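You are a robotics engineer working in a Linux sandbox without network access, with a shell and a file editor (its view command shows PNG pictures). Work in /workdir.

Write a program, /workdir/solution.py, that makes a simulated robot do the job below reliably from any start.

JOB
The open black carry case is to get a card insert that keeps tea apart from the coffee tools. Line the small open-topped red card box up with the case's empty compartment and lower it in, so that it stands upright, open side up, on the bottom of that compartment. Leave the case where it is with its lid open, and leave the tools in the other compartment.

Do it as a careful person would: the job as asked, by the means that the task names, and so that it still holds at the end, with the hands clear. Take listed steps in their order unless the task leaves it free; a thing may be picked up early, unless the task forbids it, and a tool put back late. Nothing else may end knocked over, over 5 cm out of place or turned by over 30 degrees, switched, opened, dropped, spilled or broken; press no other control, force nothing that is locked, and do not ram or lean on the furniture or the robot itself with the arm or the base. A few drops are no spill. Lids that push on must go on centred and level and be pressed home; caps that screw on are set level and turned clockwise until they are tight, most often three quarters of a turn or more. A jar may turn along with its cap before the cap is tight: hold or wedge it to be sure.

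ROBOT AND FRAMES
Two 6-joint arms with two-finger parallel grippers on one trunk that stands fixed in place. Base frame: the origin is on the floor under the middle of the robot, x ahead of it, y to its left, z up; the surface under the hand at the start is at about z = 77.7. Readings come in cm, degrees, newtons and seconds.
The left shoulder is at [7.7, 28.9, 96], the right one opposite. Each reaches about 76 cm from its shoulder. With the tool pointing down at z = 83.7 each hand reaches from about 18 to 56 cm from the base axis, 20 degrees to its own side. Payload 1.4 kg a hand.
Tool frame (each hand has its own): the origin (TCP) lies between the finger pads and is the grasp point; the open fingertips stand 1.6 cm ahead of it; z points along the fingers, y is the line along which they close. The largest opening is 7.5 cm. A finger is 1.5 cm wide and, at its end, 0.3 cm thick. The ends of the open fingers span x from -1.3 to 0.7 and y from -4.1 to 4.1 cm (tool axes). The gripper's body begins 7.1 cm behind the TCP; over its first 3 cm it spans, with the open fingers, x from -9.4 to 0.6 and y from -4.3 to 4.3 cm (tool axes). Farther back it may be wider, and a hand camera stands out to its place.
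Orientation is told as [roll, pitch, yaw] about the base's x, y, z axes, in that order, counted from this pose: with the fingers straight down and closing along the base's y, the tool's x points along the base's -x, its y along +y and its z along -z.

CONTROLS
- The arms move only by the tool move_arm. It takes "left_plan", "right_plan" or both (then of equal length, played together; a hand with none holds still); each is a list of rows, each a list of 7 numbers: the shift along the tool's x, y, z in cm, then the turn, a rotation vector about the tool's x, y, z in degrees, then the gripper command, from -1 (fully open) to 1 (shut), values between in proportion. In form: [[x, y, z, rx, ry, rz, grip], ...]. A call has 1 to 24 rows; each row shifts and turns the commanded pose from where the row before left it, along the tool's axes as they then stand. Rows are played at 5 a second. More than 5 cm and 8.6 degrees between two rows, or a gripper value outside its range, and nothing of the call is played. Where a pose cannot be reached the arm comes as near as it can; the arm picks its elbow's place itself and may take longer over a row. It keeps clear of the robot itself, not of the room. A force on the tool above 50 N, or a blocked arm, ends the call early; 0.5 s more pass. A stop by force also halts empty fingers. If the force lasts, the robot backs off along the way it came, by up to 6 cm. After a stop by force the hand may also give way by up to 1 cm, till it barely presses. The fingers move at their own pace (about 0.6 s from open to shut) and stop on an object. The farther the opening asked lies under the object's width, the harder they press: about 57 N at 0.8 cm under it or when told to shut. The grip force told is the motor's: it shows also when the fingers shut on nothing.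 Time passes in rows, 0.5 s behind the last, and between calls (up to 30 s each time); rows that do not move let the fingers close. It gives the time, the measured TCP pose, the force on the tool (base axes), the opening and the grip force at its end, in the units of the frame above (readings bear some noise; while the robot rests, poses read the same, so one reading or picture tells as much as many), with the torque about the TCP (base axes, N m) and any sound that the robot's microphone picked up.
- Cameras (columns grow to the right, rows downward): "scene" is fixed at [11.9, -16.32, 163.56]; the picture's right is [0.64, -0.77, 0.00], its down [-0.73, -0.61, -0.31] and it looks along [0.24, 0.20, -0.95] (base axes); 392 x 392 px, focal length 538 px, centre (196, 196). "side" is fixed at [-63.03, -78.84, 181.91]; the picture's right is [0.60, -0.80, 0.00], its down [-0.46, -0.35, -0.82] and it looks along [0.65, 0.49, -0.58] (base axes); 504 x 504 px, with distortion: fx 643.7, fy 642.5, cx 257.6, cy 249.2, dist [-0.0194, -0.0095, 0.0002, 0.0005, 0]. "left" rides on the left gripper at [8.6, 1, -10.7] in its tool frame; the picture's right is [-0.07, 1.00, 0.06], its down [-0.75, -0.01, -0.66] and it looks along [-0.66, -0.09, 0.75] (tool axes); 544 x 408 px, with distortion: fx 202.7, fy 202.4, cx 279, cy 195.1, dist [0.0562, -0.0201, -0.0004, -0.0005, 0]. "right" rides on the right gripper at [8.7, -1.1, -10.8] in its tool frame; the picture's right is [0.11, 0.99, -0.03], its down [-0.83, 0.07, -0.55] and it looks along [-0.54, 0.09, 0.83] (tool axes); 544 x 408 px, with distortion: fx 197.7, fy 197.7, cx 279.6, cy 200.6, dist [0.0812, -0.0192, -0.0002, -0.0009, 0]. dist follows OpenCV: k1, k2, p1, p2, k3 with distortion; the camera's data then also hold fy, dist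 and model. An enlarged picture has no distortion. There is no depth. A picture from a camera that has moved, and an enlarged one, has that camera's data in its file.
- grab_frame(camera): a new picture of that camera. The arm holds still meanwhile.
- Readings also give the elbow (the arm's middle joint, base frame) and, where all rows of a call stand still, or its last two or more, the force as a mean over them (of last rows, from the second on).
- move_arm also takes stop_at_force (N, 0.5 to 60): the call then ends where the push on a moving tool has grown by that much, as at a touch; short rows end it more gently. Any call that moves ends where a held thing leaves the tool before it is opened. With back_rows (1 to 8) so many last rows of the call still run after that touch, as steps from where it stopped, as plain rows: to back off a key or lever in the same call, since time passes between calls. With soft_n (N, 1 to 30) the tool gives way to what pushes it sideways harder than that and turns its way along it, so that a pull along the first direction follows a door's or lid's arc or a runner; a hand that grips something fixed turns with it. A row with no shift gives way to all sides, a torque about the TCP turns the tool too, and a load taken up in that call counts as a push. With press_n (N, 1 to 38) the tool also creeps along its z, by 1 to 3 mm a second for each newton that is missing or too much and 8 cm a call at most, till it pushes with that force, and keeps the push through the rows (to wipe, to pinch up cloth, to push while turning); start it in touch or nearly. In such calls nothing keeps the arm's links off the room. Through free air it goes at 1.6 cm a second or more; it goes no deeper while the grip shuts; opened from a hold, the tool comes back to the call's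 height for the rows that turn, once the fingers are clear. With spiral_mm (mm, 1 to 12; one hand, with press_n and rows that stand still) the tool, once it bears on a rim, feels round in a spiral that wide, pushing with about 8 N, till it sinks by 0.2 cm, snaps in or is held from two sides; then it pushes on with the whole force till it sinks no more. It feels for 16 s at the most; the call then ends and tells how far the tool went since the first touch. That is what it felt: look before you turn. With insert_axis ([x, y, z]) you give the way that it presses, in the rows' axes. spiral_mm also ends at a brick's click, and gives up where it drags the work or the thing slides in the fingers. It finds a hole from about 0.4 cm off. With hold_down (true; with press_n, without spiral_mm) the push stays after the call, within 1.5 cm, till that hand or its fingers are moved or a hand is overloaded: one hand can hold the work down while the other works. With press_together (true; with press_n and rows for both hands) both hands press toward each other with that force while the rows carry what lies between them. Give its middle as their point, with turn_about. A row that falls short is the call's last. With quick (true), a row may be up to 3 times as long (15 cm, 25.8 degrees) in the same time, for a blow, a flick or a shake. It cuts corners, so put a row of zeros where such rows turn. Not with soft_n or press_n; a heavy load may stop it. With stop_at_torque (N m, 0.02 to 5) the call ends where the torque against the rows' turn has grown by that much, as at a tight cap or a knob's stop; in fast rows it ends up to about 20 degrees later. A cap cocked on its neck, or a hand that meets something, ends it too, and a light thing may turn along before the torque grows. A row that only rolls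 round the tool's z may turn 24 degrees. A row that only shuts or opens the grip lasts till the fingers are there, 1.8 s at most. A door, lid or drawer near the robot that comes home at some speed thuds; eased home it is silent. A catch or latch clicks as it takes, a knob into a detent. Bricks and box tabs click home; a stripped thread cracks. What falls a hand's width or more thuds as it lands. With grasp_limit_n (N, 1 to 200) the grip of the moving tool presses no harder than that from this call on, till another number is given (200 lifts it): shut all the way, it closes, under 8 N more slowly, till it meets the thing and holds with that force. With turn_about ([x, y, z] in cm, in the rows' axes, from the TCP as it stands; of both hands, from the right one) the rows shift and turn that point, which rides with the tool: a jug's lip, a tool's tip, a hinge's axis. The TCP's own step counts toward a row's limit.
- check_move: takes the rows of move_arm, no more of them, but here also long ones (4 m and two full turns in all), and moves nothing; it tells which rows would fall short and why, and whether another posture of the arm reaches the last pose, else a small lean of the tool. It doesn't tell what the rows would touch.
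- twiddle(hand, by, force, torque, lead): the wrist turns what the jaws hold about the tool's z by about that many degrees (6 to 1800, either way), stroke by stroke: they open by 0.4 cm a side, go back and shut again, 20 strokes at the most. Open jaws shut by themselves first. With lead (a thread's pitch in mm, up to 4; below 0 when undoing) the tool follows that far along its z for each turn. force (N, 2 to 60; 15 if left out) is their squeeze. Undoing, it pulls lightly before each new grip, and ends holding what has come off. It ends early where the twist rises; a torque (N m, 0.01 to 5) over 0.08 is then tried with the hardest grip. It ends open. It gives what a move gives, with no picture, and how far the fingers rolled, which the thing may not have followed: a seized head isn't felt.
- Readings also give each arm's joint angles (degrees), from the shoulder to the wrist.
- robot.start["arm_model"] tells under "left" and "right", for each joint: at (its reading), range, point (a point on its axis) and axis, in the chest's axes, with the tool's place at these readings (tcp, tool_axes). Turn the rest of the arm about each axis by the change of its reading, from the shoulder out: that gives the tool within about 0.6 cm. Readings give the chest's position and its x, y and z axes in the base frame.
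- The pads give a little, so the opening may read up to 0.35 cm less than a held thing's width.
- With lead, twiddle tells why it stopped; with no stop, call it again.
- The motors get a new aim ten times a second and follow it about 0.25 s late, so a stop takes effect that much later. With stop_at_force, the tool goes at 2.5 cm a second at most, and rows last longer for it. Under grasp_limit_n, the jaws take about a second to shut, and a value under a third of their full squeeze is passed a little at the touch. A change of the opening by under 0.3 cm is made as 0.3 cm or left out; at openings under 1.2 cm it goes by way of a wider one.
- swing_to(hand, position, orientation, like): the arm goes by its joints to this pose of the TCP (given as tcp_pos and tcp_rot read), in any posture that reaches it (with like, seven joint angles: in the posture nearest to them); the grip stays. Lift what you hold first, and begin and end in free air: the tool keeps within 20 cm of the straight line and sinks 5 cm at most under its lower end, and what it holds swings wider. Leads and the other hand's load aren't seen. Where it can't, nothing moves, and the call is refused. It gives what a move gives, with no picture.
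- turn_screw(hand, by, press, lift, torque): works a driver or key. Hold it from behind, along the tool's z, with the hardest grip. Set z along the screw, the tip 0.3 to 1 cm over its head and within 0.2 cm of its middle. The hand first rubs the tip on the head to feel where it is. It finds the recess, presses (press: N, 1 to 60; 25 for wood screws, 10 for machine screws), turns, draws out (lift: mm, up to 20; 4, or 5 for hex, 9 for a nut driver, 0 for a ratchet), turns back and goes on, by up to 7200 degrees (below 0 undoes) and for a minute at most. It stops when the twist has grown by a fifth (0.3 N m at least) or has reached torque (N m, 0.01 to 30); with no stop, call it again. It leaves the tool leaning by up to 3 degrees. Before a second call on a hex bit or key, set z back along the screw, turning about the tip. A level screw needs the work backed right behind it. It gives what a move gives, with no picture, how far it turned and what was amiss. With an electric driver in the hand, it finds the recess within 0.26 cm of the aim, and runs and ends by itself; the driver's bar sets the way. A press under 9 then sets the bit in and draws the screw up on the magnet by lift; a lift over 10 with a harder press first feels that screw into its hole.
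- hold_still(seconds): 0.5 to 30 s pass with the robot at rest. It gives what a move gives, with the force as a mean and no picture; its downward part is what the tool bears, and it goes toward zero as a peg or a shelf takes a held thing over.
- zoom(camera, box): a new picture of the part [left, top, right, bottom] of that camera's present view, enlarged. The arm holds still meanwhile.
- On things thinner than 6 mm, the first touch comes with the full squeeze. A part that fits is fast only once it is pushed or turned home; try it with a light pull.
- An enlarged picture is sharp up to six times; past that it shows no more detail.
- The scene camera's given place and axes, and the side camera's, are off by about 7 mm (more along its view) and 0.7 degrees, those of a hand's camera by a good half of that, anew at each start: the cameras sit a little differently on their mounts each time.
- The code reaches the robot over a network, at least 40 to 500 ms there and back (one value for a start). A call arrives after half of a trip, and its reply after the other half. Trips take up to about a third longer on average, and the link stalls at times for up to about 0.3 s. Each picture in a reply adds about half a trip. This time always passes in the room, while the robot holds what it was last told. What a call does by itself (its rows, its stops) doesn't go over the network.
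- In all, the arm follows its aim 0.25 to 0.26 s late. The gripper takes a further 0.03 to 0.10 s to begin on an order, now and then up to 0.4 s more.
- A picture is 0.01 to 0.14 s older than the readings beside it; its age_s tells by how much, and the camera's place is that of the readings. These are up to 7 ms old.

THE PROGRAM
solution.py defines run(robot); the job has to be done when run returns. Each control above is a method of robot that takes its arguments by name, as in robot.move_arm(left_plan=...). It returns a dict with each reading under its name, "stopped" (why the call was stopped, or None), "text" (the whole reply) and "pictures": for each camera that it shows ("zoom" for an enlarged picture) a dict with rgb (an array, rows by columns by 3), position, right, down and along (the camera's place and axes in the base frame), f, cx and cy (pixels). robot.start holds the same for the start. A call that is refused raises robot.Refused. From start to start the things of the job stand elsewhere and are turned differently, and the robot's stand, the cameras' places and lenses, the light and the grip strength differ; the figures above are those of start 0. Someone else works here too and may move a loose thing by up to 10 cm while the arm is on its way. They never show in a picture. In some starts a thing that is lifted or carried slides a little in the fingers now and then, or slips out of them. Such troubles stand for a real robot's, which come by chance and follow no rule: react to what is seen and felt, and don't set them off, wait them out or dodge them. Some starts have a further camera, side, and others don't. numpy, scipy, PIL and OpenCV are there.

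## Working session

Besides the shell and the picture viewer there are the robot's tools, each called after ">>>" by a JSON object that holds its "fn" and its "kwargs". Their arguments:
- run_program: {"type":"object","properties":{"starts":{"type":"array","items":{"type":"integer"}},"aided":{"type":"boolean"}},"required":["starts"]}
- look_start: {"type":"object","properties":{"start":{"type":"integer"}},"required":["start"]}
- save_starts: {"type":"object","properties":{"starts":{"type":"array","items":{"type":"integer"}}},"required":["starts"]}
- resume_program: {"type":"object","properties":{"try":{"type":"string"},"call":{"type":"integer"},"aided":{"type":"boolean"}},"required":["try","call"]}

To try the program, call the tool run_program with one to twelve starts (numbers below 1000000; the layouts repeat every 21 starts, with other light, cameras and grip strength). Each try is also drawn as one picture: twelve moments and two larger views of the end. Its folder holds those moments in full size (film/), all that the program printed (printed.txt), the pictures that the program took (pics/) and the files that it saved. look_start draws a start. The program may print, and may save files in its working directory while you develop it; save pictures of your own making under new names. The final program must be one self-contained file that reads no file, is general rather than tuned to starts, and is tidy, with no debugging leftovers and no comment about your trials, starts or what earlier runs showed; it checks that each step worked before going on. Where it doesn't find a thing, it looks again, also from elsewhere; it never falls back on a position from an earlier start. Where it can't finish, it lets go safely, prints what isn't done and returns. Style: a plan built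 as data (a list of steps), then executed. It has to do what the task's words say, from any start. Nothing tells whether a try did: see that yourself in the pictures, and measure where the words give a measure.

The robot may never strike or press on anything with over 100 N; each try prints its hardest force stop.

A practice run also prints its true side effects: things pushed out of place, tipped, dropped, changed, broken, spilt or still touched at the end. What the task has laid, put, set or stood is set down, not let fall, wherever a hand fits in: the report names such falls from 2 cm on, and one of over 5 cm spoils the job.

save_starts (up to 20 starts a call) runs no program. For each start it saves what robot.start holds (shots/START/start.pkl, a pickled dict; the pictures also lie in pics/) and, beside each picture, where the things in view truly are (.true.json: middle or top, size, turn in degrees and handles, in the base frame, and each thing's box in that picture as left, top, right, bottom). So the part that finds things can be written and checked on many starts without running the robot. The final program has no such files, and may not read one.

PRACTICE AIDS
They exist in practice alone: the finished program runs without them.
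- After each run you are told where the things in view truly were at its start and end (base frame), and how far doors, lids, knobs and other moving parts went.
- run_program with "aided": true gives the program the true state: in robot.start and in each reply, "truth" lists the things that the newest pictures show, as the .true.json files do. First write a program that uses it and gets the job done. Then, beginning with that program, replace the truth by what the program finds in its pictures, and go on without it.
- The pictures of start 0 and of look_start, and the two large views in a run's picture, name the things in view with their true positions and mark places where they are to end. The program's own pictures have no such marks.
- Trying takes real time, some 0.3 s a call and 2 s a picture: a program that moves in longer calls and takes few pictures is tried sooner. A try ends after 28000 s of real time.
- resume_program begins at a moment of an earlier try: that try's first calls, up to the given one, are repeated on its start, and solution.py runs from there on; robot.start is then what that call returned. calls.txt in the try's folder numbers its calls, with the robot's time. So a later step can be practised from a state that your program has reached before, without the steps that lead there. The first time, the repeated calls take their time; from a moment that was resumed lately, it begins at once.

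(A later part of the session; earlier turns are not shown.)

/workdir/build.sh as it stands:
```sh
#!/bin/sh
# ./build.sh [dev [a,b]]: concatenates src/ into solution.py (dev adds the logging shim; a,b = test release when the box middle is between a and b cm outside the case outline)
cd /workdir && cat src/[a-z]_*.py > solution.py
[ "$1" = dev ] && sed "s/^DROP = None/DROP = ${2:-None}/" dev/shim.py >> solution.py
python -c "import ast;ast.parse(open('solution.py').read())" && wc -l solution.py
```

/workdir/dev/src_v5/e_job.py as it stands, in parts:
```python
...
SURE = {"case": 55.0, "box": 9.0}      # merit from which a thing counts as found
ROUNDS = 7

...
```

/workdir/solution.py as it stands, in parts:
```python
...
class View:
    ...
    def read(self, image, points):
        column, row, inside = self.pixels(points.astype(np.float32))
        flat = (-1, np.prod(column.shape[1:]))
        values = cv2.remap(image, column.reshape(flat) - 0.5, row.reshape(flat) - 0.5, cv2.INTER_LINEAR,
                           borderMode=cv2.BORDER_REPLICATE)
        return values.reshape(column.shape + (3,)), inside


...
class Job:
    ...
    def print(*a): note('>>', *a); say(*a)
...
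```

```bash
cd /workdir && cat src/d_motion.py; cat dev/shim.py; cat dev/summ.py; ls; ls runs 2>/dev/null | tail -20
```

```text
# ---------------------------------------------------------------- motion

FULL_OPENING = 7.5
LONGEST_LEAD = 0.056    # of the aim over a hand that only friction holds back, per cm of reach
DROOP = 0.036           # of a rising arm under its aim, in degrees at the shoulder per cm of reach


class Setback(Exception):
    """A step did not work."""


class Body:
    """The robot, with its latest readings and with what each hand was last told.
    `models` are the arms as the motors take them to be, `arms` as the cameras show them."""

    def __init__(self, robot):
        self.robot, self.readings = robot, robot.start
        self.models = {hand: Arm(hand, robot.start) for hand in HANDS}
        self.arms = {hand: Arm(hand, robot.start) for hand in HANDS}
        self.aim = {hand: self.reading(hand) for hand in HANDS}
        self.opening = {hand: min(self.width(hand), FULL_OPENING) for hand in HANDS}
        self.has_lost_hold = False

    def reading(self, hand):
        roll, pitch, yaw = self.readings[hand + "_tcp_rot"]
        return shift(self.readings[hand + "_tcp_pos"]) @ turn(2, yaw) @ turn(1, pitch) @ turn(0, roll) @ turn(1, 180)

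    def posture(self, hand):
        return self.models[hand].inverse(self.reading(hand))[0]

    def postures(self):
        return {hand: self.posture(hand) for hand in HANDS}

    def tool(self, hand):
        return self.arms[hand].forward(self.posture(hand))[0]

    def width(self, hand):
        return self.readings[hand + "_width"]

    def lead(self, hand):
        """How far each joint's aim lies beyond the joint."""
        return self.models[hand].inverse(self.aim[hand])[0] - self.posture(hand)

    def rows_through(self, hand, postures, pace):
        """Rows of at most `pace` cm that lead the hand's aim through the postures."""
        model, grip = self.models[hand], 1 - 2 * self.opening[hand] / FULL_OPENING
        rows, here = [], self.aim[hand]
        for pose in model.forward(np.clip(postures, model.low + 1, model.high - 1))[0]:
            way = as_six(inv(here) @ pose)
            count = int(max(length(way[:3]) / pace, length(way[3:]) / min(4 * pace, 7.5))) + 1
            marks = nudge(np.linspace(0, 1, count + 1)[:, None] * way)
            rows += [[*as_six(inv(a) @ b).tolist(), grip] for a, b in zip(marks, marks[1:])]
            here = pose
        return rows

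    def move(self, routes, pace, **options):
        """Leads each hand through its postures."""
        plans = {hand: self.rows_through(hand, postures, pace) for hand, postures in routes.items()}
        count = max(map(len, plans.values()))
        for rows in plans.values():
            rows += [[0.0] * 6 + rows[-1][6:]] * (count - len(rows))
        for first in range(0, count, 24):
            part = {hand + "_plan": rows[first:first + 24] for hand, rows in plans.items()}
            self.readings = self.robot.move_arm(**part, **options)
            if self.readings["stopped"] or "out of reach" in self.readings["text"]:
                self.aim.update({hand: self.reading(hand) for hand in plans})
                self.has_lost_hold |= "left the tool" in (self.readings["stopped"] or "")
                raise Setback(self.readings["stopped"] or "a pose was out of reach")
            for hand in plans:
                for row in part[hand + "_plan"]:
                    self.aim[hand] = self.aim[hand] @ nudge(np.array(row[:6]))

    def follow(self, hand, path, pace):
        """Leads the hand along a path with its aim raised, so that it hangs no lower than the path."""
        model = self.models[hand]
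        reach = length((model.forward(path)[0][:, :3, 3] - model.foot)[:, :2])
        self.move({hand: path - np.outer(reach, (0, DROOP, 0, 0, 0, 0))}, pace)

    def posture_for(self, hand, target):
        posture, spare = self.arms[hand].inverse(target)
        if spare < -1:
            raise Setback(f"the {hand} hand can't reach its place")
        return posture

    def settle(self, hand, target, within=0.2, pace=1.0):
        """Goes straight to the target, and aims past it until the soft joints have got there."""
        wanted = self.posture_for(hand, target)
        lead = self.lead(hand) * (length(target[:3, 3] - self.tool(hand)[:3, 3]) < 2)
        longest = LONGEST_LEAD * length(target[:3, 3] - self.arms[hand].foot)
        for _ in range(8):
            before = self.tool(hand)[:3, 3]
            self.move({hand: [wanted + lead]}, pace)
            here = self.tool(hand)[:3, 3]
            off = as_six(inv(target) @ self.tool(hand))
            if length(off[:3]) < within and length(off[3:]) < 1.5:
                return
            stuck = length(here - before) < 0.3 * length(off[:3])
            if stuck and length((self.aim[hand] - self.reading(hand))[:3, 3]) > longest:
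                break
            lead = lead + (wanted - self.posture(hand)) * (1.3 if stuck else 0.85)
        if length(off[:3]) > within + 0.7:
            raise Setback(f"something holds the {hand} hand back")

    def shift_aim(self, hand, way):
        self.move({hand: [self.models[hand].inverse(shift(way) @ self.aim[hand])[0]]}, 0.4)

    def set_opening(self, hand, opening, **options):
        self.opening[hand] = opening
        self.move({hand: [self.posture(hand) + self.lead(hand)] * 3}, 1.0, **options)

    def way_up(self, hand, height):
        """Postures that take the fingertips straight up; the hand leans as far as the wrist needs."""
        arm, tool, swivel = self.arms[hand], self.tool(hand), self.posture(hand)[0]
        leans = turn(2, swivel) @ turn(1, -np.arange(60.0)) @ turn(2, -swivel) @ shift(-tool[:3, 3]) @ tool
        rises = np.linspace(0, height, int(height / 2) + 2)[1:]
        postures = arm.inverse(shift(tool[:3, 3] + rises[:, None] * UP)[:, None] @ leans)[0]
        return postures[np.arange(len(rises)), (postures[..., 3] < arm.high[3] - 3).argmax(1)]


# ---- dev shim
import pickle, time, builtins, functools, traceback
_run = run
DROP = None
def run(robot):
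    global print
    log = open('log.txt', 'w'); say = builtins.print
    def note(*a): say(*a, file=log, flush=True)
    def print(*a): note('>>', *a); say(*a)
    np.set_printoptions(precision=2, suppress=True, linewidth=200)
    for h in HANDS if not robot.start['pictures'] else ():
        r = robot.grab_frame(camera=h); p = r['pictures'][h]; m = robot.start['arm_model'][h]
        rd = Body.reading(type('B', (), {'readings': robot.start}), h); off = place(inv(rd), np.array([p['position']]))[0]
        robot.start['pictures'][h] = dict(p, position=np.array(m['tcp']) + robot.start['chest position'] + off @ np.array(m['tool_axes']))
    phase = ['', 0]; calls = []; T = {t['name']: t for t in robot.start.get('truth') or []}
    def slim(r): return dict(r, pictures={c: dict(p, rgb=None) for c, p in r['pictures'].items()}, truth=[t for t in r.get('truth') or [] if t['name'] in ('tea box', 'carry case')])
    class Rec:
        start = robot.start; Refused = robot.Refused
        def __getattr__(self, name):
            def call(**kw):
                if DROP == 2 and phase[0] == 'carry_box' and name == 'move_arm':
                    (key, rows), = kw.items()
                    while len(rows) > 4:
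                        r = call(**{key: rows[:4]}); rows = rows[4:]; kw = {key: rows}
                        if r['stopped']: return r
                        b, c = T['tea box'], T['carry case']; sz = c['size'][0] / 31
                        P = inv(shift([*c['centre'][:2], c['foot_top_z'][0]]) @ turn(2, c['yaw'])) @ shift([*b['centre'][:2], b['foot_top_z'][0]]) @ turn(2, b['yaw'])
                        pts = place(P, grid(np.linspace(-7, 7, 15), (-3.3, 0, 3.3), (0,)) * sz)
                        note('       aside %.1f above %.1f' % (outline_distance(pts, CASE_HALF * sz, CASE_CORNER).min(), P[2, 3] - CASE_HEIGHT * sz))
                r = getattr(robot, name)(**kw)
                calls.append((name, kw, slim(r)))
                for t in r.get('truth') or []: T[t['name']] = t
                return r
            return call
    def state(j):
        s = ''
        if 'tea box' in T and len(j.estimate.known) == 2:
            b, c = T['tea box'], T['carry case']; C = shift([*c['centre'][:2], c['foot_top_z'][0]]) @ turn(2, c['yaw']); sz = c['size'][0] / 31
            true = place(inv(C), np.array([b['centre']]))[0]; rel = inv(j.pose('tray')) @ j.pose('box')
            s = 'true %s yaw %.0f tilt %.0f foot %.1f | err %s %.1f tilt %.0f' % (true, wrap(b['yaw'] - c['yaw'] - 90, 180), b['tilt'], b['foot_top_z'][0] - C[2, 3], place(rel, np.array([[0, 0, 3.9 * sz]]))[0] - true, wrap(yaw_of(rel) - b['yaw'] + c['yaw'], 180), tilt_of(rel))
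        if j.grasp:
            h = j.grasp.hand; s += ' | %s w %.2f F %s grip %s j %s' % (h[0], j.body.width(h), j.body.readings[h + '_force'], inv(j.held())[:3, 3], j.estimate.x[JOINT_ERROR[h]].round(1))
            if j.estimate.holder: s += ' rot %s' % (as_six(j.held() @ j.grasp.tool)[3:] * (np.sign(j.held()[1, 3]), 1, 1)).round(0)
        return s
    def wrap_method(cls, name, after):
        f = getattr(cls, name)
        def g(self, *a, **k):
            r = f(self, *a, **k); after(self, a, r); return r
        setattr(cls, name, g)
    wrap_method(Estimate, 'observe', lambda e, a, r: len(a[1]) == 2 and note('     obs c %.0f/%.0f b %.0f/%.0f' % (r[0]['case'], r[1]['case'], r[0]['box'], r[1]['box'])))
    wrap_method(Estimate, 'search', lambda e, a, r: note('     search', a[1], '%.0f' % r[1], r[0].x[:7] if a[1] == 'case' else r[0].x[6:13]))
    wrap_method(Estimate, 'shine', lambda e, a, r: r and note('     shine', a[0].camera, a[1], '%.3f' % r))
    cg = choose_grasp
    def cg2(*a):
        g = cg(*a); note('     grasp', g.hand, '%.1f' % g.cost, g.tool[:3, 3], 'lean %.0f' % (180 - tilt_of(g.source @ g.tool)), 'to', (inv(a[1].case.pose) @ g.target)[:3, 3]); return g
    pp = plan_path
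    def pp2(*a, **k):
        r = pp(*a, **k); note('     gap %.1f' % r[1])
        if type(DROP) is tuple and k.get('held') is not None and not phase[1]:
            phase[1] = 1; d = DROP[0] + (DROP[1] - DROP[0]) * (int(robot.start['left_tcp_pos'][0] * 100) % 11) / 10
            path = resample(r[0], 200); c = a[1].case
            dist = outline_distance((inv(c.pose) @ a[0].forward(path)[0] @ k['held'])[:, :3, 3], CASE_HALF * c.size, CASE_CORNER)
            n = max((dist < d).argmax(), 2); note('     DROP at', d, n)
            return resample(path[:n], max(n // 7, 3)), r[1]
        return r
    look = Job.look
    def look2(j):
        if phase[1] == 1:
            phase[1] = 2; j.body.set_opening(j.grasp.hand, 1.6); j.body.set_opening(j.grasp.hand, 0); j.body.has_lost_hold = True; raise Setback('test drop')
        look(j)
    Job.look = look2
    globals().update(choose_grasp=cg2, plan_path=pp2)
    perform = Job.perform
    if DROP == 3: globals()['ROUNDS'] = 1
    def logged(name, step):
        def g(j):
            phase[0] = step.__name__
            try:
                if DROP == 1 and step.__name__ == 'pinch_wall' and not phase[1]:
                    phase[1] = 3; j.grasp.tool = shift(1.6 * UP) @ j.grasp.tool
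                if DROP == 1 and step.__name__ == 'lower_box' and phase[1] < 5:
                    phase[1] += 1; j.guide(lambda: j.at_target(1.8), 0.5); raise Setback('test')
                step(j)
            finally: note('%-14s #%d t %.0f cpu %.0f' % (step.__name__[:14], len(calls), j.body.readings['t'], time.process_time()), state(j))
        return name, g
    Job.perform = lambda self, plan: perform(self, [logged(*s) for s in plan])
    try: _run(Rec())
    except Exception: note(traceback.format_exc()); raise
    finally:
        if type(robot).__name__ != 'Replay': pickle.dump(dict(start=slim(robot.start), calls=calls), open('calls.pkl', 'wb'))
import sys,glob,re,pickle,numpy as np
np.set_printoptions(precision=1,suppress=True)
def arr(s): return np.array(s.replace(',',' ').split(),float)
for d in sorted(glob.glob(f'/workdir/runs/{sys.argv[1]}_start*'),key=lambda s:int(s.split('start')[-1])):
    L=open(d+'/log.txt').read().split('\n'); k=int(d.split('start')[-1]); o=f'{k}(L{k%21})'
    def last(p): 
        c=[l for l in L if l.strip().startswith(p)]; return c[-1] if c else ''
    def g(l,key):
        m=re.search(key+r' \[([^\]]*)\]',l); return arr(m.group(1)) if m else None
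    o+=''.join((' c' if 'case' in l else '/')+l.split()[2] for l in L if l.strip().startswith('search'))
    gr=last('grasp').split()
    if gr: o+=f" {gr[1][0]}{gr[2]} {'S' if abs(g(last('grasp'),gr[2])[0])>4 else 'L'}{gr[gr.index('lean')+1]}"
    o+=' gap%.1f'%min([float(l.split()[1]) for l in L if l.strip().startswith('gap')]+[99])
    m=re.search(r'tilt (\S+) foot',last('pinch')); o+=' pt'+m.group(1) if m else ''
    o+=f" rot{g(last('lift_box'),'rot')}{g(last('line_up_box'),'rot')} arr{g(last('carry'),'err')} low{g(last('lower'),'err')}"
    m=re.search(r'tilt (\S+) foot (\S+)',last('lower')); o+=' t%s f%s'%m.groups() if m else ''
    m=[l for l in L if ' true [' in l]
    if m: o+=f" end{g(m[-1],'true')} "+' '.join(re.search(r'yaw (\S+) tilt (\S+)',m[-1]).groups())
    o+=' minb%.0f'%min([float(l.split()[-1].split('/')[0]) for l in L if l.strip().startswith('obs')]+[99])
    print(re.sub(r'\[ +','[',re.sub(r' +',' ',o)).replace('. ',' ').replace('.]',']'), sum(l.startswith('>> Could') for l in L) or '', '' if 'Done' in L[-2] else 'NOTDONE')
build.sh
dev
pics
runs
shots
solution.py
src
start0
024_start304
024_start305
024_start306
024_start307
024_start308
024_start309
024_start310
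025_start210
026_start210
027_start205
028_start210
029_start210
030_start212
030_start220
030_start221
030_start223
031_start225
031_start233
031_start241
031_start244
```

```bash
cd /workdir && sed -i 's/^ROUNDS = 7/ROUNDS = 12/' src/e_job.py && grep -n "^ROUNDS" src/e_job.py && grep -v "obs\|shine" runs/031_start233/log.txt | cut -c1-190 | grep -v "^find_\|^raise\|^let_go\|^lift_hand\|^withdraw" | head -90; ./build.sh dev -8,-7
```

```text
18:ROUNDS = 12
     search case 136 [ 44.17  27.3  284.41  70.97   0.96 103.32   1.  ]
     search box 48 [  1.    43.34  -8.06   3.64  -0.15  -0.01 103.55]
     search box 46 [  1.    43.27  -8.18   3.91  -1.14   0.19 103.55]
     search box 7 [  1.    38.63  -9.18   3.36   0.     0.   106.16]
     search box 46 [  1.01  43.42  -7.95   3.43 -40.84  -0.57 103.34]
     search box 47 [  1.01  43.6   -7.91   3.45  -1.51 -18.13 103.83]
     search box 44 [  1.    43.57  -7.89   3.55  -1.8   -0.42 103.5 ]
     grasp left 0.2 [-0.57 -2.83  6.62] lean 20 to [7.3  0.   0.77]
plan_grasp     #5 t 5 cpu 16 true [33.3  -9.03  3.7 ] yaw 88 tilt 0 foot 0.0 | err [ 0.34 -0.19 -0.1 ] 1.1 tilt 0 | l w 7.49 F [0.4, -1.1, 3.3] grip [38.26  5.38 43.21] j [-0.4 -0.7 -1.5 -2.
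     gap 5.6
reach_over_box #10 t 29 cpu 17 true [33.3  -9.03  3.7 ] yaw 88 tilt 0 foot 0.0 | err [ 0.24 -0.15 -0.14] 0.3 tilt 0 | l w 4.21 F [-6.8, 6.9, -0.2] grip [ 0.88  3.99 15.47] j [-1.3  0.1 -0.7 
line_up_finger #32 t 52 cpu 19 true [33.3  -9.03  3.7 ] yaw 88 tilt 0 foot 0.0 | err [ 0.29 -0.2  -0.2 ] 0.0 tilt 0 | l w 4.21 F [-5.4, 5.4, 1.3] grip [ 0.72  2.66 10.11] j [-1.4  0.2  0.1 -
pinch_wall     #39 t 65 cpu 20 true [33.23 -8.9   3.7 ] yaw 88 tilt 1 foot 0.0 | err [ 0.33 -0.33 -0.22] 0.2 tilt 1 | l w 0.43 F [-4.6, 4.1, 0.8] grip [0.76 3.1  6.15] j [-1.3  0.3  0.6 -3.5
lift_box       #44 t 68 cpu 21 true [32.98 -9.04  7.8 ] yaw 88 tilt 1 foot 4.0 | err [ 0.24 -0.13 -0.18] 0.3 tilt 2 | l w 0.43 F [7.4, -7.0, -4.3] grip [0.78 3.12 6.16] j [-1.2  0.3  0.8 -3.
check_hold     #44 t 68 cpu 21 true [32.98 -9.04  7.8 ] yaw 88 tilt 1 foot 4.0 | err [ 0.24 -0.13 -0.18] 0.3 tilt 2 | l w 0.43 F [7.4, -7.0, -4.3] grip [0.78 3.12 6.16] j [-1.2  0.3  0.8 -3.
     gap 3.4
     DROP at 0.18 153
carry_box      #47 t 80 cpu 22 true [22.46 -2.71  3.1 ] yaw -12 tilt 90 foot 0.0 | err [-7.21  1.74  9.97] -6.6 tilt 2 | l w 0.00 F [4.5, -2.2, -1.3] grip [0.78 3.12 6.16] j [-1.2  0.3  0.8 
>> Could not carry the box over: test drop.
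     gap 10.7
     search case 132 [ 44.61  27.   284.39  70.06   0.96 103.31   1.  ]
     search box 17 [ 1.   46.67  5.76  3.61  0.05  0.05  2.61]
     search box 13 [ 1.   46.75  5.87  4.54  0.02 -0.25  2.35]
     search box 16 [ 1.   47.63  4.48  3.38 -4.95 -0.1   2.8 ]
     search box 18 [ 1.   47.56  4.37  3.48 40.64  0.45  2.76]
     search box 12 [  1.    47.47   6.06   6.24   1.67  -4.23 184.34]
     search box 9 [ 1.   46.64  7.38  8.61  8.97 -1.56  3.12]
     grasp left 0.0 [-0.94 -2.84  6.64] lean 10 to [7.31 0.   0.77]
plan_grasp     #54 t 92 cpu 37 true [22.46 -2.71  3.1 ] yaw -12 tilt 90 foot 0.0 | err [-1.43 -0.6   0.45] 0.1 tilt 0 | l w 2.81 F [0.5, -1.4, 1.6] grip [-16.06  22.56  43.76] j [-1.2 -0.1 -
     gap 5.5
reach_over_box #59 t 115 cpu 38 true [22.46 -2.71  3.1 ] yaw -12 tilt 90 foot 0.0 | err [-1.43 -0.6   0.45] 0.1 tilt 0 | l w 4.21 F [-8.5, 5.1, -1.5] grip [-0.72 -2.82 16.23] j [-1.2 -0.1 -1
>> Could not bring the hand over the box: the box is not where it was.
     gap 9.2
     search case 134 [ 44.57  27.04 284.37  70.1    0.96 103.29   1.  ]
     search box 15 [  1.    46.59   5.81   3.6   -0.07  -0.07 182.49]
     search box 11 [ 1.   46.66  5.9   4.53 -0.08  0.01  2.27]
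     search box 17 [ 1.   47.59  4.52  3.36 -4.65 -0.14  2.72]
     search box 19 [ 1.   47.52  4.41  3.44 40.85  0.37  2.65]
     search box 10 [ 1.   44.38  8.37  5.36 10.45 -8.8  -5.4 ]
     search box 7 [  1.    46.53   7.44   8.71  -8.85   0.44 182.64]
     grasp right 23.5 [-0.75  2.84  6.64] lean 87 to [25.97 -3.79  0.  ]
plan_grasp     #66 t 129 cpu 55 true [22.46 -2.71  3.1 ] yaw -12 tilt 90 foot 0.0 | err [0.05 0.05 0.26] 0.3 tilt 85 | r w 7.49 F [0.9, 1.5, 2.3] grip [-22.13  34.67  39.21] j [-0.   0.9  0.
     gap 2.1
reach_over_box #71 t 156 cpu 56 true [22.46 -2.71  3.1 ] yaw -12 tilt 90 foot 0.0 | err [-0.09  0.09  0.24] 0.4 tilt 90 | r w 4.21 F [-4.8, -0.4, 6.3] grip [ 2.01  5.9  13.49] j [ 0.5  0.2 -
line_up_finger #71 t 156 cpu 56 true [22.46 -2.71  3.1 ] yaw -12 tilt 90 foot 0.0 | err [-0.09  0.09  0.24] 0.4 tilt 90 | r w 4.21 F [-4.8, -0.4, 6.3] grip [ 2.01  5.9  13.49] j [ 0.5  0.2 -
>> Could not line the fingers up with the wall: the right hand can't reach its place.
     gap 8.1
     search case 133 [ 44.11  26.77 283.93  70.46   0.96 103.51   1.  ]
     search box 11 [  1.    46.13   5.49   3.75   0.01   0.01 181.98]
     search box 12 [ 1.   46.07  5.65  4.51 -0.02  0.    1.9 ]
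     search box 10 [ 1.   46.47  4.83  3.73 -2.15 -0.73  6.52]
     search box 19 [ 1.   46.91  4.4   3.3  40.25  0.27  2.29]
     search box 7 [  1.    46.75   6.93   6.84 -10.08  -6.38 187.05]
     search box 10 [ 1.   46.03  7.15  8.58  8.77 -1.35  2.52]
     grasp right 20.0 [-0.57  2.83  6.62] lean 83 to [25.89 -3.09  0.  ]
plan_grasp     #78 t 172 cpu 71 true [22.46 -2.71  3.1 ] yaw -12 tilt 90 foot 0.0 | err [-0.08  0.04  0.19] 0.3 tilt 80 | r w 4.21 F [0.3, 1.4, -1.0] grip [-22.48  31.79  42.17] j [ 0.4  0.4
     gap 2.9
reach_over_box #83 t 196 cpu 73 true [22.46 -2.71  3.1 ] yaw -12 tilt 90 foot 0.0 | err [-0.09  0.13  0.29] 0.7 tilt 89 | r w 4.21 F [-1.8, 0.5, 3.6] grip [ 0.79  6.45 13.52] j [ 0.8  0.  -2
line_up_finger #83 t 196 cpu 73 true [22.46 -2.71  3.1 ] yaw -12 tilt 90 foot 0.0 | err [-0.09  0.13  0.29] 0.7 tilt 89 | r w 4.21 F [-1.8, 0.5, 3.6] grip [ 0.79  6.45 13.52] j [ 0.8  0.  -2
>> Could not line the fingers up with the wall: the right hand can't reach its place.
     gap 9.2
     search case 136 [ 44.    26.84 283.92  70.46   0.96 103.59   1.  ]
     search box 11 [  1.    46.03   5.57   3.75   0.01   0.01 181.78]
     search box 12 [ 1.   46.04  5.72  4.53 -0.09 -0.29  2.11]
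     search box 17 [ 1.   46.94  4.36  3.22 -3.53 -0.27  2.56]
     search box 16 [ 1.   46.82  4.24  3.3  41.2   0.27  2.07]
     search box 11 [  1.    47.11   5.69   6.21   6.2    2.02 184.57]
     search box 8 [  1.    45.76   7.19   8.54  -8.48  -1.09 181.86]
     grasp right 26.1 [6.24 0.14 6.92] lean 41 to [25.95 -2.98  0.  ]
plan_grasp     #90 t 211 cpu 86 true [22.46 -2.71  3.1 ] yaw -12 tilt 90 foot 0.0 | err [0.03 0.17 0.12] 0.6 tilt 86 | r w 4.21 F [0.8, 1.7, -0.3] grip [-22.55  36.22  38.37] j [ 0.5  0.3 -1
     gap 2.0
reach_over_box #95 t 234 cpu 88 true [22.46 -2.71  3.1 ] yaw -12 tilt 90 foot 0.0 | err [-0.02  0.15  0.14] 0.6 tilt 88 | r w 4.21 F [-4.5, -0.3, 2.8] grip [-4.51  2.1  14.24] j [ 1.2 -0.2 -
line_up_finger #102 t 244 cpu 89 true [22.46 -2.71  3.1 ] yaw -12 tilt 90 foot 0.0 | err [-0.07  0.1   0.15] 0.7 tilt 89 | r w 4.21 F [2.4, -10.8, 17.1] grip [-5.29  0.24 11.03] j [ 0.4 -0.3
>> Could not line the fingers up with the wall: something holds the right hand back.
     gap 4.0
     search case 138 [ 43.79  26.73 283.77  70.46   0.96 103.66   1.  ]
     search box 10 [ 1.   45.78  5.44  3.75 -0.01 -0.02  1.84]
     search box 11 [ 1.   45.75  5.6   4.53 -0.03 -0.23  1.9 ]
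     search box 19 [ 1.   46.62  4.3   3.25 -1.05 -0.04  2.19]
     search box 19 [ 1.   46.59  4.18  3.34 41.54 -0.26  1.96]
     search box 9 [  1.    46.94   5.66   6.25   5.42  13.22 186.8 ]
     search box 7 [ 1.   45.76  6.87  8.5   5.86 -1.79  2.31]
     grasp right 27.6 [6.24 0.32 6.93] lean 39 to [25.41 -4.62  0.  ]
plan_grasp     #109 t 257 cpu 104 true [22.46 -2.71  3.1 ] yaw -12 tilt 90 foot 0.0 | err [-0.06  0.13  0.15] 0.4 tilt 89 | r w 4.21 F [1.9, 2.4, 0.9] grip [-22.24  37.67  37.01] j [ 0.4  0.
     gap 2.0
reach_over_box #114 t 280 cpu 105 true [22.46 -2.71  3.1 ] yaw -12 tilt 90 foot 0.0 | err [-0.04  0.17  0.17] 0.6 tilt 89 | r w 4.21 F [-4.6, -1.3, 2.8] grip [-5.19  1.45 14.35] j [ 0.9 -0.1
line_up_finger #125 t 291 cpu 107 true [22.46 -2.71  3.1 ] yaw -12 tilt 90 foot 0.0 | err [-0.05  0.12  0.17] 0.8 tilt 89 | r w 4.18 F [3.7, 0.8, -0.2] grip [-6.09 -0.32 10.38] j [ 0.3 -0.  
pinch_wall     #134 t 306 cpu 108 true [21.96 -2.26  3.2 ] yaw -13 tilt 95 foot -0.3 | err [ 0.27 -0.12  0.08] 0.1 tilt 89 | r w 0.07 F [-2.8, -1.8, 3.0] grip [-5.99 -0.26  7.16] j [ 0.3  0.
lift_box       #139 t 309 cpu 110 true [21.94 -2.36  3.7 ] yaw -11 tilt 83 foot 0.0 | err [0.12 0.13 0.27] -0.4 tilt 79 | r w 0.18 F [2.6, 1.7, -3.6] grip [-6.35  1.23  7.52] j [ 0.4  0.7 -2
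check_hold     #139 t 309 cpu 110 true [21.94 -2.36  3.7 ] yaw -11 tilt 83 foot 0.0 | err [0.12 0.13 0.27] -0.4 tilt 79 | r w 0.18 F [2.6, 1.7, -3.6] grip [-6.35  1.23  7.52] j [ 0.4  0.7 -2
1512 solution.py
```

>>> {"fn": "run_program", "kwargs": {"starts": [220,221,223], "aided": true}}

```text
start 220: the program ran to its end; ended at 186 s after 118 calls; force stops 0; side effects: none; picture: runs/032_start220/film.png
truly, at the start (base frame, cm): tea box middle [44.8, -19.9, 80.9], turned 147.0 degrees; carry case right compartment top [53.3, 2.7, 77.7], turned -82.0 degrees; zip slider middle [38.7, 20.7, 81.5], slid to 23.86 (shut 0.0, open 23.9); cast iron weight middle [42.8, -43.7, 84.1], turned 116.0 degrees; coffee scoop middle [46.9, 17.5, 78.9], turned -74.0 degrees; glass carafe middle [50.4, -58.3, 85.7], turned -48.0 degrees; carry case middle [52.1, 10.6, 79.5], turned -82.0 degrees; dosing funnel middle [54.5, 19.3, 79.6], turned -79.0 degrees; tamping mat middle [42.3, -77.7, 77.1], turned -102.0 degrees; long spoon middle [42.7, -71.6, 77.6], turned -52.0 degrees; coffee tamper middle [44.0, -79.9, 79.3], turned -92.0 degrees; golden syrup bottle middle [41.3, 43.0, 85.1], turned 147.0 degrees; case lid middle [68.6, 13.0, 92.0], turned to 105.0 degrees (shut 0.0, open 105.0); coffee leveller middle [40.7, -84.0, 79.3], turned -92.0 degrees
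truly, at the end (base frame, cm): tea box middle [53.6, 2.5, 81.7], turned -172.0 degrees; carry case right compartment top [53.3, 2.7, 77.7], turned -82.0 degrees; golden syrup bottle flip lid middle [41.3, 43.1, 93.7], turned to -0.0 degrees (shut 0.0, open 150.0); zip slider middle [38.7, 20.7, 81.5], slid to 23.86 (shut 0.0, open 23.9); golden syrup bottle middle [41.3, 43.0, 85.1], turned 147.0 degrees; cast iron weight middle [42.8, -43.7, 84.1], turned 116.0 degrees; coffee scoop middle [46.9, 17.5, 78.9], turned -74.0 degrees; press lever middle [68.4, -38.3, 102.2], turned to -0.0 degrees (shut 0.0, open 110.0); dosing funnel middle [54.5, 19.3, 79.6], turned -79.0 degrees
truly, parts that move: zip slider slides from 0 (shut) to 239 (open) mm: 238.6 at the start, 238.6 to 238.6 on the way, 238.6 at the end; case lid turns from 0 (shut) to 105 (open) degrees: 105 at the start, 105 to 105 on the way, 105 at the end; press lever turns from 0 (shut) to 110 (open) degrees: -0 at the start, -0 to -0 on the way, -0 at the end; golden syrup bottle flip lid turns from 0 (shut) to 150 (open) degrees: -0 at the start, -0 to -0 on the way, -0 at the end; press piston slides from -1 (shut) to 88 (open) mm: -0 at the start, -0 to -0 on the way, -0 at the end; mill crank turns from 0 (shut) to 360 (open) degrees: -0 at the start, -0 to -0 on the way, -0 at the end; dial turns from 0 (shut) to 355 (open) degrees: 0 at the start, 0 to 0 on the way, 0 at the end
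Could not carry the box over: test drop.
The box stands upright in the empty compartment.
Done.

start 221: the program ran to its end; ended at 175 s after 99 calls; force stops 0; side effects: none; picture: runs/032_start221/film.png
truly, at the start (base frame, cm): tea box middle [49.0, -11.9, 75.8], turned -89.0 degrees; carry case right compartment top [54.2, 9.4, 72.8], turned -75.0 degrees; golden syrup bottle flip lid middle [47.0, -36.4, 88.1], turned to -0.0 degrees (shut 0.0, open 150.0); zip slider middle [38.5, 24.7, 76.4], slid to 22.54 (shut 0.0, open 22.5); golden syrup bottle middle [47.0, -36.4, 79.8], turned -153.0 degrees; coffee scoop middle [46.6, 22.6, 73.9], turned -67.0 degrees; carry case middle [52.2, 16.7, 74.5], turned -75.0 degrees; dosing funnel middle [53.5, 25.1, 74.4], turned -72.0 degrees; glass carafe middle [54.4, -46.2, 80.3], turned -143.0 degrees; press lever middle [73.0, -27.7, 95.9], turned to -0.0 degrees (shut 0.0, open 110.0); case lid middle [67.4, 20.8, 86.3], turned to 105.0 degrees (shut 0.0, open 105.0); press piston middle [76.3, -21.5, 88.6], slid to -0.0 (shut -0.1, open 8.4); brew cylinder middle [76.1, -21.8, 87.4], turned -117.0 degrees; filter basket middle [75.4, -19.4, 83.3], turned 114.0 degrees; cut glass bowl middle [75.4, -21.5, 75.8], turned -90.0 degrees; lever espresso press middle [74.3, -25.5, 85.3], turned -118.0 degrees
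truly, at the end (base frame, cm): tea box middle [54.8, 9.2, 76.6], turned 15.0 degrees; carry case right compartment top [54.2, 9.4, 72.8], turned -75.0 degrees; golden syrup bottle flip lid middle [47.0, -36.4, 88.1], turned to -0.0 degrees (shut 0.0, open 150.0); zip slider middle [38.5, 24.7, 76.4], slid to 22.54 (shut 0.0, open 22.5); golden syrup bottle middle [47.0, -36.4, 79.8], turned -153.0 degrees; coffee scoop middle [46.6, 22.6, 73.9], turned -67.0 degrees
truly, parts that move: golden syrup bottle flip lid turns from 0 (shut) to 150 (open) degrees: -0 at the start, -0 to -0 on the way, -0 at the end; zip slider slides from 0 (shut) to 225 (open) mm: 225.4 at the start, 225.4 to 225.4 on the way, 225.4 at the end; press lever turns from 0 (shut) to 110 (open) degrees: -0 at the start, -0 to -0 on the way, -0 at the end; case lid turns from 0 (shut) to 105 (open) degrees: 105 at the start, 105 to 105 on the way, 105 at the end; press piston slides from -1 (shut) to 84 (open) mm: -0 at the start, -0 to -0 on the way, -0 at the end; mill crank turns from 0 (shut) to 360 (open) degrees: -0 at the start, -0 to -0 on the way, -0 at the end
Could not carry the box over: test drop.
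The box stands upright in the empty compartment.
Done.

start 223: the program ran to its end; ended at 138 s after 94 calls; force stops 0; side effects: none; picture: runs/032_start223/film.png
truly, at the start (base frame, cm): tea box middle [42.5, -7.9, 73.4], turned -59.0 degrees; carry case right compartment top [44.0, 9.7, 70.5], turned -95.0 degrees; carry case middle [44.6, 17.0, 72.2], turned -95.0 degrees; zip slider middle [34.8, 28.6, 74.0], slid to 21.58 (shut 0.0, open 21.6); coffee scoop middle [41.4, 24.1, 71.6], turned -87.0 degrees; dosing funnel middle [48.4, 24.1, 72.0], turned -92.0 degrees; case lid middle [59.6, 15.7, 83.5], turned to 105.0 degrees (shut 0.0, open 105.0); lid middle [35.6, 50.0, 79.0], turned -93.0 degrees; orange marmalade jar middle [35.6, 50.0, 74.6], turned -93.0 degrees; press lever middle [69.5, -26.3, 92.7], turned to -0.0 degrees (shut 0.0, open 110.0); dial middle [60.4, 45.5, 74.2], turned to 0.0 degrees (shut 0.0, open 355.0); press piston middle [71.5, -19.9, 85.7], slid to -0.0 (shut -0.1, open 8.0); kitchen timer middle [60.4, 45.5, 71.4], turned -20.0 degrees; brew cylinder middle [71.4, -20.2, 84.5], turned -108.0 degrees; filter basket middle [70.3, -18.1, 80.6], turned 124.0 degrees; lever espresso press middle [70.3, -24.0, 82.5], turned -108.0 degrees
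truly, at the end (base frame, cm): tea box middle [43.9, 9.8, 74.2], turned -4.0 degrees; carry case right compartment top [44.0, 9.7, 70.5], turned -95.0 degrees; zip slider middle [34.8, 28.6, 74.0], slid to 21.58 (shut 0.0, open 21.6); lid middle [35.6, 50.0, 79.0], turned -93.0 degrees; coffee scoop middle [41.4, 24.1, 71.6], turned -87.0 degrees; orange marmalade jar middle [35.6, 50.0, 74.6], turned -93.0 degrees; case lid middle [59.6, 15.7, 83.5], turned to 105.0 degrees (shut 0.0, open 105.0); dosing funnel middle [48.4, 24.1, 72.0], turned -92.0 degrees
truly, parts that move: zip slider slides from 0 (shut) to 216 (open) mm: 215.8 at the start, 215.8 to 215.8 on the way, 215.8 at the end; case lid turns from 0 (shut) to 105 (open) degrees: 105 at the start, 105 to 105 on the way, 105 at the end; press lever turns from 0 (shut) to 110 (open) degrees: -0 at the start, -0 to -0 on the way, -0 at the end; dial turns from 0 (shut) to 355 (open) degrees: 0 at the start, 0 to 0 on the way, 0 at the end; press piston slides from -1 (shut) to 80 (open) mm: -0 at the start, -0 to -0 on the way, -0 at the end; mill crank turns from 0 (shut) to 360 (open) degrees: -0 at the start, -0 to -0 on the way, -0 at the end
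Could not carry the box over: test drop.
The box stands upright in the empty compartment.
Done.
```

```bash
cd /workdir && for k in 220 221 223; do echo == $k; grep -v "obs\|shine\|search\|gap" runs/032_start$k/log.txt | cut -d'|' -f1 | cut -c1-110 | grep "carry\|lower\|pinch\|lift_box\|>>\|check_box"; done
./build.sh; awk 'length>120{print FILENAME": "FNR}' solution.py; python -m pyflakes solution.py 2>&1 | head; python - <<'E'
import ast,re
s=open('/workdir/solution.py').read(); t=ast.parse(s)
names=set()
for n in ast.walk(t):
    if isinstance(n,(ast.FunctionDef,ast.ClassDef)): names.add(n.name)
    elif isinstance(n,ast.Name) and isinstance(n.ctx,ast.Store): names.add(n.id)
    elif isinstance(n,ast.Attribute) and isinstance(n.ctx,ast.Store): names.add(n.attr)
    elif isinstance(n,ast.alias): names.add(n.asname or n.name)
    elif isinstance(n,ast.arg): names.add(n.arg)
print([n for n in names if len(re.findall(r'\b'+n+r'\b',s))<2])
E
grep -n "truth\|open(\|pickle\|DROP\b" solution.py
```

```text
== 220
pinch_wall     #27 t 52 cpu 24 true [ 29.37 -11.6    4.1 ] yaw -41 tilt 1 foot 0.0 
lift_box       #32 t 55 cpu 25 true [ 29.37 -11.6    8.2 ] yaw -41 tilt 1 foot 4.1 
carry_box      #36 t 68 cpu 25 true [9.84 0.33 4.8 ] yaw -1 tilt 0 foot 0.8 
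>> Could not carry the box over: test drop.
pinch_wall     #67 t 125 cpu 45 true [9.84 0.33 4.9 ] yaw -1 tilt 0 foot 0.8 
lift_box       #73 t 129 cpu 46 true [ 9.84  0.33 13.  ] yaw -1 tilt 2 foot 8.7 
carry_box      #78 t 139 cpu 48 true [ 7.89 -0.6  13.  ] yaw 0 tilt 1 foot 8.9 
lower_box      #108 t 169 cpu 52 true [8.13 0.37 4.9 ] yaw 0 tilt 1 foot 0.8 
check_box      #118 t 185 cpu 55 true [8.23 0.36 4.8 ] yaw 0 tilt 0 foot 0.8 
>> The box stands upright in the empty compartment.
>> Done.
== 221
pinch_wall     #22 t 51 cpu 22 true [ 26.69 -10.88   3.8 ] yaw 76 tilt 0 foot 0.0 
lift_box       #27 t 54 cpu 24 true [ 26.47 -10.92   7.3 ] yaw 76 tilt 1 foot 3.5 
carry_box      #30 t 62 cpu 24 true [ 26.01 -11.11   3.8 ] yaw 76 tilt 0 foot 0.0 
>> Could not carry the box over: test drop.
pinch_wall     #56 t 118 cpu 43 true [ 26.06 -11.33   3.8 ] yaw 75 tilt 0 foot 0.0 
lift_box       #61 t 122 cpu 45 true [ 25.71 -11.45   7.2 ] yaw 76 tilt 1 foot 3.4 
carry_box      #66 t 132 cpu 47 true [ 8.4  -1.11 12.8 ] yaw -1 tilt 2 foot 8.9 
lower_box      #89 t 156 cpu 50 true [7.89 0.47 4.7 ] yaw 0 tilt 1 foot 0.8 
check_box      #99 t 173 cpu 53 true [7.92 0.57 4.6 ] yaw 0 tilt 0 foot 0.8 
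>> The box stands upright in the empty compartment.
>> Done.
== 223
pinch_wall     #22 t 44 cpu 22 true [24.88  0.17  3.6 ] yaw -53 tilt 0 foot 0.0 
lift_box       #27 t 46 cpu 23 true [24.9  -0.03  6.9 ] yaw -54 tilt 3 foot 3.1 
carry_box      #30 t 52 cpu 24 true [25.14 -0.51  3.6 ] yaw -52 tilt 0 foot 0.0 
>> Could not carry the box over: test drop.
pinch_wall     #55 t 99 cpu 42 true [25.13 -0.41  3.7 ] yaw -51 tilt 1 foot 0.0 
lift_box       #60 t 101 cpu 43 true [25.36 -0.69  7.2 ] yaw -51 tilt 3 foot 3.3 
carry_box      #65 t 110 cpu 45 true [ 8.03 -0.   12.1 ] yaw 1 tilt 2 foot 8.2 
lower_box      #84 t 124 cpu 48 true [7.22 0.03 4.5 ] yaw 1 tilt 1 foot 0.7 
check_box      #94 t 138 cpu 51 true [ 7.23 -0.07  4.4 ] yaw 1 tilt 0 foot 0.7 
>> The box stands upright in the empty compartment.
>> Done.
1420 solution.py
python3.13: No module named pyflakes
[]
```

```bash
cd /workdir && ./build.sh && grep -c "dev shim" solution.py; cp solution.py dev/solution_033.py; rm -rf dev/src_v6; cp -r src dev/src_v6; md5sum solution.py; tail -18 solution.py
```

```text
1420 solution.py
0
bb6a2a26e21c2d6284fe366846b8e050  solution.py
# After a setback, each of these plans is executed if its condition holds,
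# so that a round ends with the box set down and the hand away from it.
RECOVERY = [(Job.hold_will_do, INSERT), (Job.holds_box, PUT_BACK), (Job.has_empty_hand_out, BACK_OFF)]


def run(robot):
    job = Job(robot)
    for _ in range(ROUNDS):
        if not job.holds_box():
            job.perform(PLAN)
        for applies, plan in RECOVERY:
            if applies(job):
                job.perform(plan)
        if job.done:
            print("The box stands upright in the empty compartment.")
            print("Not done: the case is no longer where it stood." if job.case_has_moved() else "Done.")
            return
    print("Not done: the box has not been set down in the empty compartment.")
```

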